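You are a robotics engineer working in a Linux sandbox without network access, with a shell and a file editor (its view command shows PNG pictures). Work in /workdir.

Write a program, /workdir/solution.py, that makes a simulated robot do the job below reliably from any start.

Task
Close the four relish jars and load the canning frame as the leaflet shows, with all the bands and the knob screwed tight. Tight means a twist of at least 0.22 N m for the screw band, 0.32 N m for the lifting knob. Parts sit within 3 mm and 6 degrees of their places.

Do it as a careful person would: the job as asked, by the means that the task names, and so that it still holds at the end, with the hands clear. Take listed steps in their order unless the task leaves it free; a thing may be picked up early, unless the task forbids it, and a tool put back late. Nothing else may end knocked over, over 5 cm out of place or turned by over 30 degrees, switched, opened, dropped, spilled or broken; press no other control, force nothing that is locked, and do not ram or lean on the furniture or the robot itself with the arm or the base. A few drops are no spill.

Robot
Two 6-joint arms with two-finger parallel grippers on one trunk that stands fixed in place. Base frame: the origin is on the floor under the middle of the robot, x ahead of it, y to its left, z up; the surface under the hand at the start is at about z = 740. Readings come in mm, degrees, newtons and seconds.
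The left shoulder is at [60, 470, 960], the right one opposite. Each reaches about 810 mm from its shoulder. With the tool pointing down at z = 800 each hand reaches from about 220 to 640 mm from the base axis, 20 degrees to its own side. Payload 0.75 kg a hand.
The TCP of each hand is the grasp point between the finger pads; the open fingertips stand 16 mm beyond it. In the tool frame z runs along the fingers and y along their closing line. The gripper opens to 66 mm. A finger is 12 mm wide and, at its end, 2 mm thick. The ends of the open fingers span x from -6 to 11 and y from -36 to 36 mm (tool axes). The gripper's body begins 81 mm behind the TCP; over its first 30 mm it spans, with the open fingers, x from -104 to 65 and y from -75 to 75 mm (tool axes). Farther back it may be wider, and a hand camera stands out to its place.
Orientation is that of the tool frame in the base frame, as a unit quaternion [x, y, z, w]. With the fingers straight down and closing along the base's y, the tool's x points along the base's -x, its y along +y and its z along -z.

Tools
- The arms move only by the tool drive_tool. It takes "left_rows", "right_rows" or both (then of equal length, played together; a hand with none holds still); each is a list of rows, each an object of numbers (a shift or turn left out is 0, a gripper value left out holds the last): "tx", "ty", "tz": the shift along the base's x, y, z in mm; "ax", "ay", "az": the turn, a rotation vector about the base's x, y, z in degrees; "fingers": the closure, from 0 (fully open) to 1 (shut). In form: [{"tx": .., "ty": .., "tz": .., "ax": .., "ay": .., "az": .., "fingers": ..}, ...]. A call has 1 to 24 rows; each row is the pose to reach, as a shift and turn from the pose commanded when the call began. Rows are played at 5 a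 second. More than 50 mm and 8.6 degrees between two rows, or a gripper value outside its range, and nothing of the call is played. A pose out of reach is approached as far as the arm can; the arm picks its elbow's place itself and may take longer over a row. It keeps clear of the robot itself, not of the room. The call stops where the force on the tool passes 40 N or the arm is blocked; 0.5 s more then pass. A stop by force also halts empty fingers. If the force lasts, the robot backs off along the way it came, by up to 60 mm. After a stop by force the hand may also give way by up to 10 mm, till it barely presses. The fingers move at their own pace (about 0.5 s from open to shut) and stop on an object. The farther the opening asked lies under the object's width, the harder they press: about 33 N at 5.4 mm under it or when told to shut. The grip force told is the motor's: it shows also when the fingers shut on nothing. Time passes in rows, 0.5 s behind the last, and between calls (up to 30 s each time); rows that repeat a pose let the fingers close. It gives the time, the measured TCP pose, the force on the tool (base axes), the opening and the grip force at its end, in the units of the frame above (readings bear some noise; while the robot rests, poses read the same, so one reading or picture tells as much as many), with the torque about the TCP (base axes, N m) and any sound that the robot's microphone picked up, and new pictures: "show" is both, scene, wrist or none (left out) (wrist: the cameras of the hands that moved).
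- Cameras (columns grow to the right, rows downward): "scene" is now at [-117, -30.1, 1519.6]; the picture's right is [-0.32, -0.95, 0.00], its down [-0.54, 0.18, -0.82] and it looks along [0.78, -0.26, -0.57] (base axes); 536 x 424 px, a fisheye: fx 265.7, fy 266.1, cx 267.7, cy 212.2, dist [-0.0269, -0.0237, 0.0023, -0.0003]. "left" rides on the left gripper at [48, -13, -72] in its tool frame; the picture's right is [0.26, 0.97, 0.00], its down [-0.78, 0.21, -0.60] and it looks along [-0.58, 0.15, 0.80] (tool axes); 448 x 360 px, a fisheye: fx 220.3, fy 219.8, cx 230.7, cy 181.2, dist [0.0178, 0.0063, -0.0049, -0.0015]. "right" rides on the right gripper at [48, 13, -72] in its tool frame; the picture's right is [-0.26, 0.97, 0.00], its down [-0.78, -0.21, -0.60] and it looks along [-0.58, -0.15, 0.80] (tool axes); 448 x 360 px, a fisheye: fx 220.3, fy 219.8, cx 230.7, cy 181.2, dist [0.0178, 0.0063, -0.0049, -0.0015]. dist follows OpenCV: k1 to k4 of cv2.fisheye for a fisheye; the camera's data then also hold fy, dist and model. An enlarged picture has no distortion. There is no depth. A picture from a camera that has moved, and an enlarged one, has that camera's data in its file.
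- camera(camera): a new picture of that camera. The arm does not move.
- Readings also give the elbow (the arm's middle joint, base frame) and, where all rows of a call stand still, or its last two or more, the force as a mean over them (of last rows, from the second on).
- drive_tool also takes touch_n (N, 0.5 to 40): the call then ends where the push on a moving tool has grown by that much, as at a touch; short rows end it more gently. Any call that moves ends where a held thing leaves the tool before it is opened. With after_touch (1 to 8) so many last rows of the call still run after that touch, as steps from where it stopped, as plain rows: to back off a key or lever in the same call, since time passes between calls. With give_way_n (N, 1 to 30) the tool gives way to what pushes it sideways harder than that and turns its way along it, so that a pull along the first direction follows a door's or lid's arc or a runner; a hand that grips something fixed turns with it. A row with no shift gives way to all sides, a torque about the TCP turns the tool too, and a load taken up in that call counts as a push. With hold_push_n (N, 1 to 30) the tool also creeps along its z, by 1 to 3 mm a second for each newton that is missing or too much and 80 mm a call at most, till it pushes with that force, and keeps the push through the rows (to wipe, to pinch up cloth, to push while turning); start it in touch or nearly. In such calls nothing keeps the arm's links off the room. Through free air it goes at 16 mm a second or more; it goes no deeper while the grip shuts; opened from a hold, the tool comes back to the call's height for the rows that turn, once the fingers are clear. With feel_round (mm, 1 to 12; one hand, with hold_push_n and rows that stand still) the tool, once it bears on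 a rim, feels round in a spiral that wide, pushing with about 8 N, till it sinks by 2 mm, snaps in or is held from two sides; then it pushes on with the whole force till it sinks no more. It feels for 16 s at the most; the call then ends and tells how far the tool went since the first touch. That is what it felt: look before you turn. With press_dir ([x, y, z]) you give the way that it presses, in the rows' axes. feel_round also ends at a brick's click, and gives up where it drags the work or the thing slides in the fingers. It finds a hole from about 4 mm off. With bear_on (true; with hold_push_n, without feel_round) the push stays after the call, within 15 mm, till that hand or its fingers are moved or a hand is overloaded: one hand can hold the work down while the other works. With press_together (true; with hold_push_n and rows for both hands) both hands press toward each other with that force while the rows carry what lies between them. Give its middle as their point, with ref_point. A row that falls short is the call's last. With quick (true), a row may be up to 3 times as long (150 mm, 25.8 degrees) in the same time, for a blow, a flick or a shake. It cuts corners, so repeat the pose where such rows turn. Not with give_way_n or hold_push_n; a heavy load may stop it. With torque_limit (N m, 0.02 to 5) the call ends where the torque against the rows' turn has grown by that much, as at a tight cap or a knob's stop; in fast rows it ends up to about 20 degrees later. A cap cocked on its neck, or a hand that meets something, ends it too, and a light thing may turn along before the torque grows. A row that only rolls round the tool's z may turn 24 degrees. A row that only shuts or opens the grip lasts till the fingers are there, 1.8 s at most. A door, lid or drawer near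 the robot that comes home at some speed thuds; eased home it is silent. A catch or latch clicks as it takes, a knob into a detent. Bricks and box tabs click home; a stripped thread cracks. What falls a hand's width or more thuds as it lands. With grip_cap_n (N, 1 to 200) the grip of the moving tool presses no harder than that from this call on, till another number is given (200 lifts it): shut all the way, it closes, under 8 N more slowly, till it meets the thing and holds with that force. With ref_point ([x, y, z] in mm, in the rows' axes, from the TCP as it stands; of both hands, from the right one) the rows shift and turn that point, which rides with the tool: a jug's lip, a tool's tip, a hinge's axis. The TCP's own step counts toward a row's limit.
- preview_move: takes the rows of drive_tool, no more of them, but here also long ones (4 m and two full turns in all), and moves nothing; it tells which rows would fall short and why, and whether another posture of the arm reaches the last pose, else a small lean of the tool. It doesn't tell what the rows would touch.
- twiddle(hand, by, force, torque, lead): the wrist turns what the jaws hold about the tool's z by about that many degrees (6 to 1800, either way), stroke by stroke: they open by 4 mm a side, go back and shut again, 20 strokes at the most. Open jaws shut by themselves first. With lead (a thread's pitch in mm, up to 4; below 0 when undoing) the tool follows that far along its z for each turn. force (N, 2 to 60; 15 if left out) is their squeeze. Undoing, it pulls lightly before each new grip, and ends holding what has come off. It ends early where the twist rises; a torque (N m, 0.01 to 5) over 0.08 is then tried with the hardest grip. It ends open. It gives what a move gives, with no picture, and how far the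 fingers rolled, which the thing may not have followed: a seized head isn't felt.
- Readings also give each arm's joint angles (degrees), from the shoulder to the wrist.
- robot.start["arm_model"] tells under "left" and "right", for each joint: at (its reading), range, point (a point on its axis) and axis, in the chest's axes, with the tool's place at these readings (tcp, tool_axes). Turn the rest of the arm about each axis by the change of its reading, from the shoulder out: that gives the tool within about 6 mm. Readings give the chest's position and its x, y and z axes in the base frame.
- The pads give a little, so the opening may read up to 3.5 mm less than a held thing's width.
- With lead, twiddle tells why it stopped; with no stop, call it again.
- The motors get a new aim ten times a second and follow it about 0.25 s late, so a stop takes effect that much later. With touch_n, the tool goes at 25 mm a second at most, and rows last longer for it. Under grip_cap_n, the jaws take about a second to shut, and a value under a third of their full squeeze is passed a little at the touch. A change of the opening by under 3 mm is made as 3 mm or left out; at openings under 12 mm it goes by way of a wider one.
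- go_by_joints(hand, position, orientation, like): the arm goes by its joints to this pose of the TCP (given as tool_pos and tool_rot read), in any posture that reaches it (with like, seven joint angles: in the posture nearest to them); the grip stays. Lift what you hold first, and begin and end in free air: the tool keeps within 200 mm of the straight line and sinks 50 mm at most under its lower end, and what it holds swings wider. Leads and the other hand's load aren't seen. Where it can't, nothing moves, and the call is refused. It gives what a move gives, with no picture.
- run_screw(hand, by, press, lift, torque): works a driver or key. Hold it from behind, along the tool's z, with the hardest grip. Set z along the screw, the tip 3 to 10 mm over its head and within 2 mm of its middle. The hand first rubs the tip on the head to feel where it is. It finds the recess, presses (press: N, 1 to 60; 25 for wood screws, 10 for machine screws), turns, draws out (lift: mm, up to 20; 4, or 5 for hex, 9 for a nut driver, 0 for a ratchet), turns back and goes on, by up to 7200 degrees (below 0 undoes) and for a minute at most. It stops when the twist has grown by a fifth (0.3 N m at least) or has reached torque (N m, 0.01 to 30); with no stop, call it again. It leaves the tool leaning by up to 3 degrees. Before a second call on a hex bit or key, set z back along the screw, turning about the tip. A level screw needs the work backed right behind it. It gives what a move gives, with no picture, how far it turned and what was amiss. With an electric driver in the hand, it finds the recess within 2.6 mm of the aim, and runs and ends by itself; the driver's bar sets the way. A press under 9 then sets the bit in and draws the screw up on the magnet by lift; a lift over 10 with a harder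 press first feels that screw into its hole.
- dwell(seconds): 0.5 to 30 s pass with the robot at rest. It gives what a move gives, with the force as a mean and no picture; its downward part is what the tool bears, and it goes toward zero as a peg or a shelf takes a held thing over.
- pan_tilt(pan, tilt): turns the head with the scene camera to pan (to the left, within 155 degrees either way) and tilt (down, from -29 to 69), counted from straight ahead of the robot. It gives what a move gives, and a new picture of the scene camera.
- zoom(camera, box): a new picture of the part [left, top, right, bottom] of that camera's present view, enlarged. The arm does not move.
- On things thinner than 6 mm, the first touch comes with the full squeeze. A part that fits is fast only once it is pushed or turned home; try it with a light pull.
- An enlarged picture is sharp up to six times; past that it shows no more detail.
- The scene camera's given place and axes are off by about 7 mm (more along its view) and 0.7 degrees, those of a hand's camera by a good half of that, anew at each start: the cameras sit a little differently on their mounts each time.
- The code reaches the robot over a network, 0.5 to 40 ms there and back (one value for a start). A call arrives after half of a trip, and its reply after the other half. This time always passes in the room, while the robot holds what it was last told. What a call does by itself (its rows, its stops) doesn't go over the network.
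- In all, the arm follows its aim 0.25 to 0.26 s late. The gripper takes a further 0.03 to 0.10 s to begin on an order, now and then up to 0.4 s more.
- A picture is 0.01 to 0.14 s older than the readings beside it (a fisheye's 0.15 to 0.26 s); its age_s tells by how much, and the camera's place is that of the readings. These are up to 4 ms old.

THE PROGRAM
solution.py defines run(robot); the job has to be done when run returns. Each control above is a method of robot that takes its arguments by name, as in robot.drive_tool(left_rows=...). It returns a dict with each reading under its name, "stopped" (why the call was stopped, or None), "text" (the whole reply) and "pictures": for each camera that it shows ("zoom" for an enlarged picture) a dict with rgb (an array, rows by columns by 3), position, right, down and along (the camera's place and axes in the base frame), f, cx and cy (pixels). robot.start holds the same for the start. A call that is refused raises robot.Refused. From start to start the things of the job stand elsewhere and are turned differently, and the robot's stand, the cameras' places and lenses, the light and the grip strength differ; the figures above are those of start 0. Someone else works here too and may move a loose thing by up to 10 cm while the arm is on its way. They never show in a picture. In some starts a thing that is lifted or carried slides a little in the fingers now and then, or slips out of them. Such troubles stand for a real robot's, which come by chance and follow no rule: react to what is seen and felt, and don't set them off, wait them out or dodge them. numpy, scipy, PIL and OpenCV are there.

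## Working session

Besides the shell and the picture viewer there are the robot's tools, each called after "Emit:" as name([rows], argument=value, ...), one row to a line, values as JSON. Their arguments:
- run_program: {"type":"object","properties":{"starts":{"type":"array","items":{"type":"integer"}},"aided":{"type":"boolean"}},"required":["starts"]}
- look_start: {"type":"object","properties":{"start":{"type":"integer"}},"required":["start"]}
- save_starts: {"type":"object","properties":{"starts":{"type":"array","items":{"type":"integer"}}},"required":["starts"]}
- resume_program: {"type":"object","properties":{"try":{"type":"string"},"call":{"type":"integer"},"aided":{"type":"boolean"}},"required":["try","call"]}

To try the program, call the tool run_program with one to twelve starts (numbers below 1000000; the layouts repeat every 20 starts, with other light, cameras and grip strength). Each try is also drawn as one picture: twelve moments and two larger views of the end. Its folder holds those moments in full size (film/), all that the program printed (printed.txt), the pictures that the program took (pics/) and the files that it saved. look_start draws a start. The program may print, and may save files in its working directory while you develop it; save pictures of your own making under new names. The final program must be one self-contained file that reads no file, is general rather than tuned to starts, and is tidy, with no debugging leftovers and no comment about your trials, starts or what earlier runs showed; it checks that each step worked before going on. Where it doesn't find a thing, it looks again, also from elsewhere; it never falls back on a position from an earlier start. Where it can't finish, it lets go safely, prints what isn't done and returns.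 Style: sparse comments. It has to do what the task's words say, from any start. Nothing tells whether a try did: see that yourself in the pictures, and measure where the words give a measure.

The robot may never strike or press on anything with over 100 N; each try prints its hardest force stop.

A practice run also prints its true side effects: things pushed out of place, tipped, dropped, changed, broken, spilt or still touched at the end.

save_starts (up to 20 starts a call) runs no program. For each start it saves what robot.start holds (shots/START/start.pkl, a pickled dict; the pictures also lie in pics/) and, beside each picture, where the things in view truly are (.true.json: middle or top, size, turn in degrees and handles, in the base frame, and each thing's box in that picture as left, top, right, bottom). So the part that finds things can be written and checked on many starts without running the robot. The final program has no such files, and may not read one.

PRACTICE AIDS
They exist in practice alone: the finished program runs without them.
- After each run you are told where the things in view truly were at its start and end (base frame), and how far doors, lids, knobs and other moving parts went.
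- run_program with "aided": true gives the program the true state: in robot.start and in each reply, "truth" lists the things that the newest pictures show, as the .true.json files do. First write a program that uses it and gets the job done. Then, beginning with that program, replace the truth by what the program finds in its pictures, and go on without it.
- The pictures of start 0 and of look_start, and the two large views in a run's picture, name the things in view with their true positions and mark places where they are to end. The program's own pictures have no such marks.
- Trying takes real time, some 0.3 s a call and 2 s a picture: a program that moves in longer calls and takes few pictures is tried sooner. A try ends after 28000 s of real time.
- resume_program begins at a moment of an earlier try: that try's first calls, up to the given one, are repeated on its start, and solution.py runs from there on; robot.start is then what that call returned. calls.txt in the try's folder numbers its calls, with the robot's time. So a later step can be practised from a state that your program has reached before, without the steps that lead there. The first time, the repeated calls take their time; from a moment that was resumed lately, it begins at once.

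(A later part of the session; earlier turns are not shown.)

```bash
cd /workdir && ls && wc -l src/*.py && cat lg.sh mk.sh allmock.sh
```

```text
__pycache__
allmock.sh
dbg.py
dev
ed.py
final.py
last.sh
lg.sh
mk.sh
pic.py
pics
runs
shots
solution.py
src
start0
tmp
tr.py
   125 src/a_geom.py
   227 src/b_shapes.py
   331 src/c_vision.py
   295 src/d_arm.py
   327 src/e_bench.py
   484 src/f_handle.py
   599 src/g_job.py
  2388 total
#!/bin/bash
# lg.sh RUN [from] [to] [exclude]
for d in $( [ -d /workdir/runs/$1 ] && echo /workdir/runs/$1 || echo /workdir/runs/$1* ); do echo "== $d"; awk -F'[][]' -v a=${2:-48} -v b=${3:-99999} '($2>=a && $2<=b) || $0 !~ /^\[/' $d/log.txt | grep -Ev "${4:-^zzz}" | sed -E 's/Grasp\(facing=(np.int64\()?(-?[0-9]+)\)?, lean=([0-9.]+), roll=([0-9.-]+), side=([0-9.-]+)\)/G(\2,\3,\4,\5)/; s/  +/ /g; s/\[ /[/g; s/measure/m/; s/ tilt 0\/0//g' | cut -c1-190; done
#!/bin/bash
# mk.sh "python overrides | dev file names" [RUN TAG]
cd /workdir
cat src/[a-g]_*.py dev/devlib.py dev/inject.py > solution.py
if [ -n "$2" ]; then f=$(ls runs/$2*/ck/$3.pkl); echo "BLOB='$(base64 -w0 $f)'" >> solution.py; python -c "import pickle;print('$f call',pickle.load(open('$f','rb'))['n'])"; fi
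w=${1%% *}; if [ -f "dev/$w.py" ]; then cat dev/$w.py >> solution.py; echo "${1#$w}" | sed 's/^ //' >> solution.py; else echo "$1" >> solution.py; fi
python -m py_compile solution.py
#!/bin/bash
cd /workdir; export OMP_NUM_THREADS=1 OPENBLAS_NUM_THREADS=1
(timeout 1100 python dev/mock.py 0 1 2 3 4 5 6 7 8 9 > tmp/m1.txt 2>&1 &  timeout 1100 python dev/mock.py 10 11 12 13 14 15 16 17 18 19 > tmp/m2.txt 2>&1; wait); cat tmp/m1.txt tmp/m2.txt | cut -c1-${1:-700}
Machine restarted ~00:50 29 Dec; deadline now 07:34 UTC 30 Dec
Knob: catch at underside z115.4 (118.6 on tip), ~1760deg to seat, grip holds >0.63Nm; eccentric grip drags frame (059 ck s4 1740, end 1744)
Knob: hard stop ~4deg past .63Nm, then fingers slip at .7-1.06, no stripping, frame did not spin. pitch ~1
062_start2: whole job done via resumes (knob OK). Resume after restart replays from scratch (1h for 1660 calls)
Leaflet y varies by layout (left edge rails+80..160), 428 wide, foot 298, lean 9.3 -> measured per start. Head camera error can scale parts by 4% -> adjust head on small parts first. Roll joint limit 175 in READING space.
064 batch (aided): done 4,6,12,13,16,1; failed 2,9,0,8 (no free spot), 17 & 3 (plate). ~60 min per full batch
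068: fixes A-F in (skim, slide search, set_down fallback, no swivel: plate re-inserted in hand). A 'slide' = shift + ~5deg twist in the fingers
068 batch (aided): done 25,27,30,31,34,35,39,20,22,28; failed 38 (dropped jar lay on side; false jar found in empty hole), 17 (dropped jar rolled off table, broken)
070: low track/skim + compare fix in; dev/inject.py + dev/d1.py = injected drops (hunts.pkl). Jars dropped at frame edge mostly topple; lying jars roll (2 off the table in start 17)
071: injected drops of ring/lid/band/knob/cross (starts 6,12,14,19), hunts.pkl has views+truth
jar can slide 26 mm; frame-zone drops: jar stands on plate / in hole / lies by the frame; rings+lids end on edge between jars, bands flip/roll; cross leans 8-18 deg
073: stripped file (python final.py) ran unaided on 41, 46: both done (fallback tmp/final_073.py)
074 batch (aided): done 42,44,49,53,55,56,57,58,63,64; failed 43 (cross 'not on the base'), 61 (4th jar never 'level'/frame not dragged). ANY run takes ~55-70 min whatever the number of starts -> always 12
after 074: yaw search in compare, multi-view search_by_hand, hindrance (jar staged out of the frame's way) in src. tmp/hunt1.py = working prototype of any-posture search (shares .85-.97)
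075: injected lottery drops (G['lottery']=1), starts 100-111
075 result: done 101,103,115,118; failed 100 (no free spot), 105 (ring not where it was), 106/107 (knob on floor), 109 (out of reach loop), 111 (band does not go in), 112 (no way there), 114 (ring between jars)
```

```bash
cd /workdir && cat src/f_handle.py
```

```text
# ---------------------------------------------------------------- taking, carrying and setting down

class Hold(NamedTuple):
    height: float
    depth: float
    opening: float
    gap: float

    def fits(self, gap):
        return abs(gap - self.gap) < min(2.6, .47 * self.gap)


# Where the pads meet a part, how far along the fingers that is, and the opening before and after.
HOLDS = {"base": Hold(102, 10, 34, 7), "plate": Hold(39, 11, 40, 19), "jar": Hold(49, 11, 66, 55),
         "ring": Hold(2, 14.5, 22, 3), "lid": Hold(10, 13, 58, 45.5), "band": Hold(12, 10, 65, 52),
         "cross": Hold(13.5, 10, 42, 23), "knob": Hold(16, 11, 50, 35)}
FACINGS = np.arange(-180, 180, 15)
LEANS = (0, 10, 15, 20, 25, 30, 35, 40, 45, 50)
CRUISE = TABLE + 148
PACE = 13.0
JAWS = lattice((-2.5, -5, 16), (9, 5, 20), 4)


class Grasp(NamedTuple):
    facing: float
    lean: float = 0.0
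    roll: float = 0.0
    around: float = 0.0

    def point(self, part):
        """What comes between the pads. A ring is taken by its wall, so far round from the fingers' facing."""
        point, axis = apply(part.pose, (0, 0, HOLDS[part.kind].height)), part.pose[:3, 2]
        wall = rot((self.around - 90) * axis) @ unit(np.cross(axis, heading(self.facing)))
        return point + 21.6 * wall * (part.kind == "ring")

    def pose(self, part):
        """Parts that get screwed are held on the wrist's axis."""
        R, x = pointing(self.facing, self.lean, self.roll), 3.0
        if part.kind == "ring":
            x -= np.clip(18 * R[2, 0], -5, 5)
        elif part.kind in ("band", "knob") and not self.lean:
            x = 0.0
        T = frame(self.point(part) - R @ (x, 0, HOLDS[part.kind].depth), R)
        return up(T, part.fallen * max(0, TABLE + 1 - apply(T, [(-2.5, 0, 16), (9, 0, 16)])[:, 2].min()))


def grasps(part, lean):
    """The ways to take a part at a lean, in sets that hold it alike. The fingers close square to its axis."""
    axis, rolls, facings = part.pose[:3, 2], (0, 180) if lean else (0,), FACINGS
    if part.kind == "ring" and axis[2] < .64:
        return [[Grasp(bearing(axis) + 90 * side + skew, lean, roll, 90 * side + turn)
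                 for side in (1, -1) for skew in (0, -12, 12) for turn in (-70, -35, 35, 70)] for roll in rolls]
    tipped = part.fallen and part.kind != "ring" and abs(axis[2]) < .995
    if tipped:
        facings = [f for f in FACINGS + bearing(axis) if abs(heading(f + 90) @ axis) < .09]
    sets = [[Grasp(facing, lean, roll, around) for facing in facings]
            for roll in rolls for around in ((-90, 90) if part.kind == "ring" else (0,))]
    return [[g] for alike in sets for g in alike] if tipped or part.kind in SQUARE else sets


class Carry(NamedTuple):
    """A part, how it lies in the hand, and the tool's pose from which it is carried."""
    part: Part
    grip: np.ndarray
    origin: np.ndarray

    @property
    def points(self):
        return np.vstack([hand_points(HOLDS[self.part.kind].opening), apply(self.grip, self.part.bulk.points)])

    @property
    def stance(self):
        """The frame in the hand that is set down level: the part's own, unless the hand would have to lean too far."""
        pose = self.origin @ self.grip
        if self.part.kind == "ring" and tilt_of(pose) < 35:
            return inv(self.origin) @ upright(pose, pose[2, 3])
        if tilt_of(self.grip) > 110:
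            return self.grip
        return frame(self.grip[:3, 3], rot(130 * unit(np.cross(UP, self.grip[:3, 2]))))


def placings(grip, point, yaw=None):
    """The tool's poses with the held part standing at a point."""
    return [standing(*point, turn) @ inv(grip) for turn in (FACINGS if yaw is None else yaw + np.arange(0, 360, 90))]


class Handler(Bench):
    def room(self, T, points, enough=10.0, load=None):
        """How clear of everything but the load these points on the tool stay on their way down to a pose."""
        P, others = apply(T, points), [p for p in self.parts if p is not load]
        if P[:, 2].min() < TABLE - 2:
            return min(0.0, P[:, 2].min() - TABLE + 3)
        return min(clearance(P + height * UP, others, enough) for height in (0, 12, 35))

    def aloft(self, arm, T, points):
        """The pose over this one at which the points pass over everything on the table."""
        return arm.drawn_in(up(T, max(0, CRUISE - apply(T, points)[:, 2].min())))

    def route(self, arm, origin, T, points, load=None):
        """A way across the table from over one pose to over another; a jar stays level on it."""
        start, end = self.aloft(arm, origin, points), self.aloft(arm, T, points)
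        middle = (start[:3, 3] + end[:3, 3]) / 2
        routes = [[], [up(start, 70), up(end, 70)]]
        routes += [[frame(middle + (-back, 0, rise), X[:3, :3])] for back in (0, 70) for rise in (0, 70)
                   for X in (start, end)]
        for stops in routes + [[self.ready(arm)]] * (load is None or load.kind != "jar"):
            stops = [start, *stops, end]
            way = [X for a, b in zip(stops, stops[1:]) for X in arm.path(a, b, 25 if load else 40)]
            if self.passable(arm, way, points):
                return way
        return None

    def best(self, arm, poses, points, extra=0.0, slack=0.0, carry=None):
        """The cost and the index of the pose that is easiest to reach and has room; after setbacks the choice varies."""
        costs = np.array([arm.strain(T, slack) for T in poses]) + extra
        costs += np.clip(self.unrest - 1, 0, 3) * self.dice.random(len(poses))
        if carry:
            costs += [norm(offset(T, carry.origin)[3:]) / 500 for T in poses]
        best = np.inf, None
        for k in np.argsort(costs):
            T = poses[k]
            if costs[k] >= best[0]:
                break
            if self.passable(arm, [arm.drawn_in(up(T, 60)), self.aloft(arm, T, points)], points, 8):
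                room = self.room(T, points, load=carry.part if carry else arm.held)
                cost = costs[k] + 10 / room - 1 if room > 1.5 else np.inf
                if carry and cost < best[0]:
                    way = self.route(arm, carry.origin, T, carry.points, carry.part)
                    cost += roundabout(np.array([X[:3, 3] for X in way])) / 60 if way else np.inf
                if cost < best[0]:
                    best = cost, k
        return best

    def hindrance(self, spots):
        """How far the frame would have to stay from where the left hand works best, with a jar on each spot."""
        base = self.one("base")
        way = np.linspace(base.at, self.left.shoulder * (1, 1, 0) + 475 * heading(-16) + TABLE * UP, 12)
        blocked = np.abs((spots[:, None] - way) @ base.pose[:3, :2]).max(2) < 130
        return np.max(blocked * np.linalg.norm(way - way[-1], axis=1), 1)

    def free_spots(self, part, steepest=0, farthest=np.inf):
        """Places for a part, each with what it costs the left hand to get on from there, the cheapest first."""
        low, high = self.top
        spots = lattice((*low + 60, TABLE), (*high - 60, TABLE), 18)
        reach = np.linalg.norm((spots - self.left.shoulder)[:, :2], axis=1)
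        lean = np.maximum(reach - 558, 0) / 4
        costs = np.linalg.norm(spots - part.at, axis=1) / 150 + (lean / 15) ** 2 + 4 * (lean > steepest)
        costs[(reach < 330) | (reach > farthest)] = np.inf
        if part.kind == "jar":
            costs += self.hindrance(spots) / 40
        disc = np.vstack([circle(r, z, n=r)[0] for r in (8, 20, 32, 44) for z in (5, 20)])
        others, found = [p for p in self.parts if p is not part], []
        for k in np.argsort(costs)[:np.isfinite(costs).sum()]:
            if all(norm(spots[k] - other) > 24 for _, other in found) and clearance(disc + spots[k], others, 3) > 2:
                found.append((costs[k], spots[k]))
        return found

    def staging(self, arm, carry, spots, slack=0.0):
        """The cost and the tool's pose for setting a part down on one of the spots."""
        (part, grip, _), stance, (low, high) = carry, carry.stance, self.top
        on_top = lambda P: np.all((P[:, :2] > low + 10) & (P[:, :2] < high - 10))
        best, lowest = (np.inf, None), apply(inv(stance), carry.points)[:, 2].min()
        fall = apply(inv(stance) @ grip, part.bulk.points)[:, 2].min() - lowest
        for price, spot in spots if fall < 5 + 20 * slack else ():
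            if price < best[0] and norm((spot - arm.shoulder)[:2]) < 590 + 200 * norm(stance[2, :2]):
                poses = [T for T in placings(stance, spot - lowest * UP) if on_top(apply(T @ grip, part.bulk.points))]
                cost, k = self.best(arm, poses, carry.points, slack=slack, carry=carry)
                if cost + price < best[0]:
                    best = cost + price, poses[k]
        return best

    def plan(self, part, arms, steepest, then):
        """The cheapest arm and grasp, where then(arm, carry) prices what is to follow."""
        hold, best = HOLDS[part.kind], (np.inf, None, None)
        most_slant = 142 if part.kind in TUMBLING else 66

        def hampered(T):
            on_rail = part.kind == "ring" and clearance(apply(T, JAWS), self.of("rails"), 1) < .5
            return 3 * on_rail + 10 * (part.fallen and self.room(T, hand_points(hold.gap + 5), load=part) < 1.5)

        for lean in (lean for lean in LEANS if lean <= steepest):
            price = (lean / 15) ** 2
            for arm in arms:
                for alike in grasps(part, lean) if price < best[0] else ():
                    poses = [g.pose(part) for g in alike]
                    cost, k = self.best(arm, poses, hand_points(hold.opening), [hampered(T) for T in poses])
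                    if cost + price < best[0]:
                        T = poses[k]
                        pose = upright(part.pose, part.at[2]) if part.kind == "ring" else part.pose
                        slant = 180 - tilt_of(inv(T) @ pose)
                        cost += (max(lean, slant) / 15) ** 2
                        if slant < most_slant and cost < best[0]:
                            cost += then(arm, Carry(part, inv(T) @ pose, T))
                            best = min(best, (cost, arm, alike[k]), key=lambda choice: choice[0])
        return best[1:]

    def track(self, arm, start, end):
        """A line between two spots on which the load has bare table under it as far as can be."""
        low, high = self.top
        spots = lattice((*low, TABLE), (*high, TABLE), 10)[:, :2]
        tree, reach = KDTree(spots), np.linalg.norm(spots - arm.shoulder[:2], axis=1)
        first, last = ends = tree.query([start, end])[1]
        costs = 1 + 30 * ((reach > max(570, *reach[ends])) | (reach < min(300, *reach[ends])))
        costs += 4 * np.any((spots < low + 55) | (spots > high - (135, 55)), 1)
        for part in (p for p in self.parts if p is not arm.held):
            P = apply(part.pose, part.bulk.points)
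            for things in P, P[P[:, 2] > TABLE + 45]:
                costs += 4 * (KDTree(things[:, :2]).query(spots)[0] < min(arm.held.bulk.radius, 90) + 16)
        a, b = tree.query_pairs(24, output_type="ndarray").T
        links = csr_matrix((np.linalg.norm(spots[a] - spots[b], axis=1) * (costs[a] + costs[b]), (a, b)), (tree.n,) * 2)
        onward, stops = dijkstra(links, False, last, True)[1], [first]
        while stops[-1] != last:
            stops.append(onward[stops[-1]])
        return np.vstack([start, spots[stops[2:-2]], end])

    def detour(self, arm, T):
        """The way to a pose with the load led along its track."""
        under = lambda X: (X @ arm.grip)[:2, 3]
        track = self.track(arm, under(arm.pose), under(T))
        way = arm.path(arm.pose, T, PACE * (norm(offset(T, arm.pose)[:3]) + 1) / (mileage(track)[-1] + 1))
        return [frame((*spot - under(X), 0)) @ X for X, spot in zip(way, resampled(track, len(way)))]

    def skim(self, arm, way, T, points):
        """Brings a way down as far as the things under it allow, so that a load that slips does not fall far."""
        others, low = [p for p in self.parts if p is not arm.held], []
        room = lambda X: clearance(apply(up(X, -8), points), others, 12)
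        for over in (arm.pose, *way):
            heights = np.arange(TABLE + 26, CRUISE + 6, 6) - apply(over, points)[:, 2].min()
            poses = [arm.drawn_in(up(over, height)) for height in heights]
            enough = min(room(poses[-1]), clearance(apply(up(poses[0], 12), points), self.of("rails"), 12)) - 1
            low.append(next((X for X in poses if arm.passes([X]) and room(X) > enough), poses[-1]))
        spots = np.array([X[:3, 3] for X in (arm.pose, *low, T)])
        slope = lambda X: np.max(spots[:, 2] - 1.5 * np.linalg.norm((spots - X[:3, 3])[:, :2], axis=1)) - X[2, 3]
        stops = [arm.pose] + [arm.drawn_in(up(X, slope(X))) for X in low] + [T]
        return [X for a, b in zip(stops, stops[1:]) if norm(offset(b, a)) > 1 or b is T for X in line(a, b, 1.3 * PACE, 8)]

    def way_to(self, arm, T, points):
        """Up, across and down to a pose; with a load, low over the table."""
        self.use(arm)
        if arm.held:
            way = self.skim(arm, self.detour(arm, T), T, points)
            if self.passable(arm, way, points):
                return way
        way = self.route(arm, arm.pose, T, points, arm.held)
        if not way:
            raise Trouble(f"the {arm.side} arm has no way there")
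        if arm.held and self.passable(arm, skimmed := self.skim(arm, way, T, points), points):
            return skimmed
        rise = self.aloft(arm, arm.pose, points)[2, 3] - arm.pose[2, 3]
        return arm.path(arm.pose, up(arm.pose, rise), 18) * int(rise > 2) + way + arm.path(way[-1], T, 22)

    def travel(self, arm, T, opening=None):
        way = self.way_to(arm, T, arm.points(max(arm.gap, opening or 0)))
        arm.follow(way, fingers=None if opening is None else 1 - opening / 66)

    def retire(self, arm):
        if not arm.parked:
            self.travel(arm, self.ready(arm))

    def park(self, arm):
        if self.parts and not arm.parked and norm(arm.pose[:3, 3] - self.ready(arm)[:3, 3]) > 30:
            self.retire(arm)
        super().park(arm)

    def peer(self, point, radius):
        """Pictures of what lies round a point, taken from above on three sides of it."""
        arm, views = min(self.arms, key=lambda a: norm((point - a.shoulder)[:2]) - 60 * a.sign), []
        for turn in 100, 0, -100:
            facing = bearing(point - arm.shoulder) + turn
            for back in 0, 60, 120:
                spot = point * (1, 1, 0) + 50 * heading(facing + 180) - back * heading(facing - turn)
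                T = arm.drawn_in(frame(spot + (TABLE + 185) * UP, pointing(facing)))
                if self.passable(arm, [T], hand_points(66), 15):
                    self.travel(arm, T, 66)
                    views.append(arm.hide_fingers(arm.picture(point, radius), 66))
                    break
        return views

    def hunt(self, kind, near=None):
        """Searches for a part that may have fallen: round where it was last, then wherever the head sees the like."""

        def suspects():
            if near is not None:
                yield near
            tiles, (low, high) = self.survey(()), self.top
            matches = [any_posture(tiles, kind, spot, self.parts) for spot in lattice((*low + 110, 0), (*high - 110, 0), 230)]
            yield from (part.middle for share, part in sorted(matches, key=lambda m: -m[0])[:3] if share > .45)

        for spot in suspects():
            views = self.peer(spot * (1, 1, 0) + (TABLE + 35) * UP, 110 + .6 * SHAPES[kind].radius)
            share, part = any_posture(views, kind, spot, self.parts)
            note("hunt", kind, spot, share, part, views)
            if share > .7:
                part.level, part.fallen = part.at[2], True
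                if kind == "ring" and tilt_of(part.pose) > 90:
                    part.pose = part.pose @ frame(4 * UP, rot((180, 0, 0)))
                if tilt_of(part.pose) < 3 and part.at[2] < TABLE + 3:
                    part = Part(kind, upright(part.pose, TABLE))
                self.parts.append(part)
                return part
        return None

    def feel_table(self, arm):
        """Touches the table on a free spot, to learn how far the fingertips reach beyond the camera."""
        low, high = self.top
        spots = lattice((*low + 30, TABLE), (*high - 30, TABLE), 15)
        spots = spots[np.argsort(np.abs(np.linalg.norm((spots - arm.shoulder)[:, :2], axis=1) - 460))]
        for spot in spots[:400]:
            T = frame(spot + 16 * UP, pointing(bearing(spot - arm.shoulder)))
            if self.room(up(T, 2), hand_points(20), 25) > 18 and self.best(arm, [up(T, 2)], hand_points(20))[1] == 0:
                self.travel(arm, up(T, 18), 20)
                if not arm.lower(spot - 7 * UP, 2, 2.2) and arm.at[2] < TABLE + 6:
                    note("table", arm.side, arm.at - spot, arm.force)
                    arm.errors[[8, 11]] -= arm.at[2] - TABLE
                    arm.pose = arm.true_pose(arm.q, arm.errors)
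                return

    def close_on(self, arm, part, grasp, sight):
        """Brings the fingers round a part, guided by two looks, and shuts them."""
        hold = HOLDS[part.kind]
        self.travel(arm, up(grasp.pose(part), 62), hold.opening)
        sight(16)
        arm.move(up(grasp.pose(part), 22), 12)
        sight(0)
        if self.room(grasp.pose(part), hand_points(hold.opening)) < -1.5:
            raise Trouble(f"there is no room for the fingers at the {part.kind}")
        point = apply(grasp.pose(part), arm.tip)
        arm.settle(point + 22 * UP, 1.0, 6)
        arm.lower(point, 3, 3)
        note("at grasp", part.kind, grasp, arm.at - point, arm.force)
        if arm.at[2] > point[2] + 3:
            raise Trouble(f"the fingers met something above the {part.kind}")
        grip = inv(arm.pose) @ part.pose
        grip[1, 3] -= apply(inv(arm.pose), grasp.point(part))[1]
        arm.set_fingers(0, 4)
        if not (hold.fits(arm.gap) or part.fallen and 0 < arm.gap - hold.gap < 3.5):
            arm.set_fingers(hold.opening)
            raise Trouble(f"the fingers missed the {part.kind}")
        return grip

    def take(self, arm, part, grasp):
        """Lifts a part; tells whether it lies well in the fingers."""
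        try:
            grip = self.close_on(arm, part, grasp, lambda half: self.look(arm, part, half, 3 + half / 4))
        except Trouble:
            self.lose(part)
            self.decoys.append(part)
            raise
        arm.move(up(arm.pose, 28), 8)
        arm.held, arm.grip, part.on, part.level, part.fallen = part, grip, None, TABLE, False
        return self.check_grip(arm) < 4.5 and tilt_of(part.pose) < 5

    def release(self, arm, opening=None):
        part = arm.held
        part.pose = arm.pose @ arm.grip
        arm.set_fingers(opening or HOLDS[part.kind].opening)
        arm.held = None

    def set_down(self, arm, spots=()):
        """Stands the held part on one of these spots, or on any that is free."""
        part = arm.held
        part.pose = arm.pose @ arm.grip
        _, T = self.staging(arm, Carry(part, arm.grip, arm.pose), [*spots, *self.free_spots(part)], .5)
        if T is None:
            raise Trouble(f"there is no free spot for the {part.kind}")
        self.travel(arm, up(T, 30))
        point = apply(T, arm.tip)
        arm.lower(point - 7 * UP, 3, 2.5)
        note("set down", part.kind, arm.at - point, arm.force)
        arm.bear(1)
        self.release(arm)
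        part.fallen, part.pose = tilt_of(part.pose) > 60, upright(part.pose, TABLE)
        arm.move(up(arm.pose, 30), 10)
        if part.fallen:
            self.lose(part)
            raise Trouble(f"the {part.kind} had to be set down on its side")

    def fetch(self, parts, seat, above=0, yaw=None, steepest=0, entry=0):
        """Gets one of the parts into the left hand so that it can be placed; if need be by way of free spots."""

        def placing(arm, carry):
            poses = placings(carry.grip, seat() + above * UP, yaw)
            too_high = [np.inf if arm.strain(up(T, entry), .2) == np.inf else 0 for T in poses]
            return self.best(arm, poses, hand_points(HOLDS[carry.part.kind].opening), too_high, carry=carry)[0]

        for _ in range(6):
            for part in parts:
                arm, grasp = self.plan(part, [self.left], steepest, placing)
                direct, spots = arm is not None, []
                if not direct:
                    nearer = np.clip(norm((part.at - self.left.shoulder)[:2]) - 30, 558, 700)
                    spots = self.free_spots(part, steepest, nearer)
                    arm, grasp = self.plan(part, self.arms, 50, lambda arm, carry: self.staging(arm, carry, spots)[0])
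                if arm:
                    break
            else:
                raise Trouble(f"the {part.kind} is out of reach")
            note("fetch", part.kind, part.at, arm.side, direct, grasp)
            if self.take(arm, part, grasp) and direct:
                return part
            self.set_down(arm, spots)
            parts = [part]
            if part.kind == "jar":
                self.drag(40)
        raise Trouble(f"the {part.kind} could not be taken level")

    def drag_plan(self, gain):
        """Arm, grasp and the shifts by which the frame gets nearer to where the left hand works best."""
        base = self.one("base")
        others = [p for p in self.parts if p not in self.stack(base)]
        outline = apply(base.pose, np.vstack([P for z in (4, 12) for P, _ in square(86, z)]))
        sweep = circle(192, TABLE + 175)[0]
        low, high = self.top
        rings = [] if self.loose("jar") else self.loose("ring")
        fallen = [p for p in others if p.fallen]
        away = lambda part, spot: np.abs((part.middle - spot) @ base.pose[:3, :2]).max()
        if any(away(p, base.at) < 85 for p in fallen) or any(p.on for p in self.of("cross")):
            return None

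        def cost(spot):
            reach = norm((spot - self.left.shoulder)[:2])
            cramped = max(0, -clearance(sweep + spot * (1, 1, 0), self.of("rails"), 1))
            crowded = sum(max(0, 150 - away(p, spot)) for p in rings) + sum(2 * max(0, 170 - away(p, spot)) for p in fallen)
            return max(0, reach - 475) + 3 * max(0, 430 - reach) + cramped + crowded + .15 * max(0, 330 - spot[1])

        def leg(a, b):
            return [a + (b - a) * t for t in np.linspace(1, 0, int(norm(b - a) / 12) + 2)]

        shifts = square_grid(270, 10)
        corners = outline[:, :2].min(0), outline[:, :2].max(0)
        shifts = shifts[np.all((corners[0] + shifts[:, :2] > low + 15) & (corners[1] + shifts[:, :2] < high - 15), 1)]
        costs = np.array([cost(base.at + s) + .05 * norm(s) for s in shifts])
        margin = min(9, clearance(outline, others, 10) - 1)
        points = hand_points(HOLDS["base"].opening)
        for k in np.argsort(costs):
            if costs[k] > cost(base.at) - gain:
                break
            if clearance(outline + shifts[k], others, 13) < 12:
                continue
            for via in np.array([(0, 0, 0), (30, 0, 0), (60, 0, 0), (60, 60, 0)]):
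                way = leg(via, shifts[k]) + leg(0 * via, via)
                if all(clearance(outline + s, others, 13) > margin for s in way):
                    break
            else:
                continue
            for lean in LEANS + (55,):
                for arm in self.arms:
                    alike = [g for each in grasps(base, lean) for g in each]
                    poses = [g.pose(base) for g in alike]
                    extra = [max(arm.strain(frame(s) @ T) for s in (shifts[k], (via + shifts[k]) / 2, via)) for T in poses]
                    _, n = self.best(arm, poses, points, extra)
                    if n is not None and all(clearance(apply(frame(s) @ poses[n], points), others, 6) > 5 for s in way):
                        return arm, alike[n], [via, shifts[k]][not via.any():]
        return None

    def look_at_frame(self, arm, half, aside=None):
        base = self.one("base")
        self.look(arm, base, half, aside or 3 + half / 4, base.at + 60 * UP, 130)

    def drag(self, gain=35):
        """Slides the frame by its post."""
        plan, base = self.drag_plan(gain), self.one("base")
        if plan is None:
            return False
        arm, grasp, shifts = plan
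        note("drag", base.at, shifts[-1], arm.side, grasp, shifts)
        origin = base.at
        self.close_on(arm, base, grasp, lambda half: self.look_at_frame(arm, half))
        start, held = arm.at, frame((origin - base.at) * (1, 1, 0)) @ arm.pose
        try:
            for shift in shifts:
                arm.move(frame(shift) @ held, 5)
                note("dragged", arm.at - apply(frame(shift) @ held, arm.tip), arm.force)
                arm.settle(apply(frame(shift) @ held, arm.tip), 4, 6, 4)
                note("dragged", arm.at - apply(frame(shift) @ held, arm.tip), arm.force)
        finally:
            self.shift(base, frame((arm.at - start) * (1, 1, 0)))
        arm.relax()
        arm.set_fingers(HOLDS["base"].opening)
        arm.move(up(arm.pose, 50), 15)
        self.look_at_frame(arm, 16)
        return True
```

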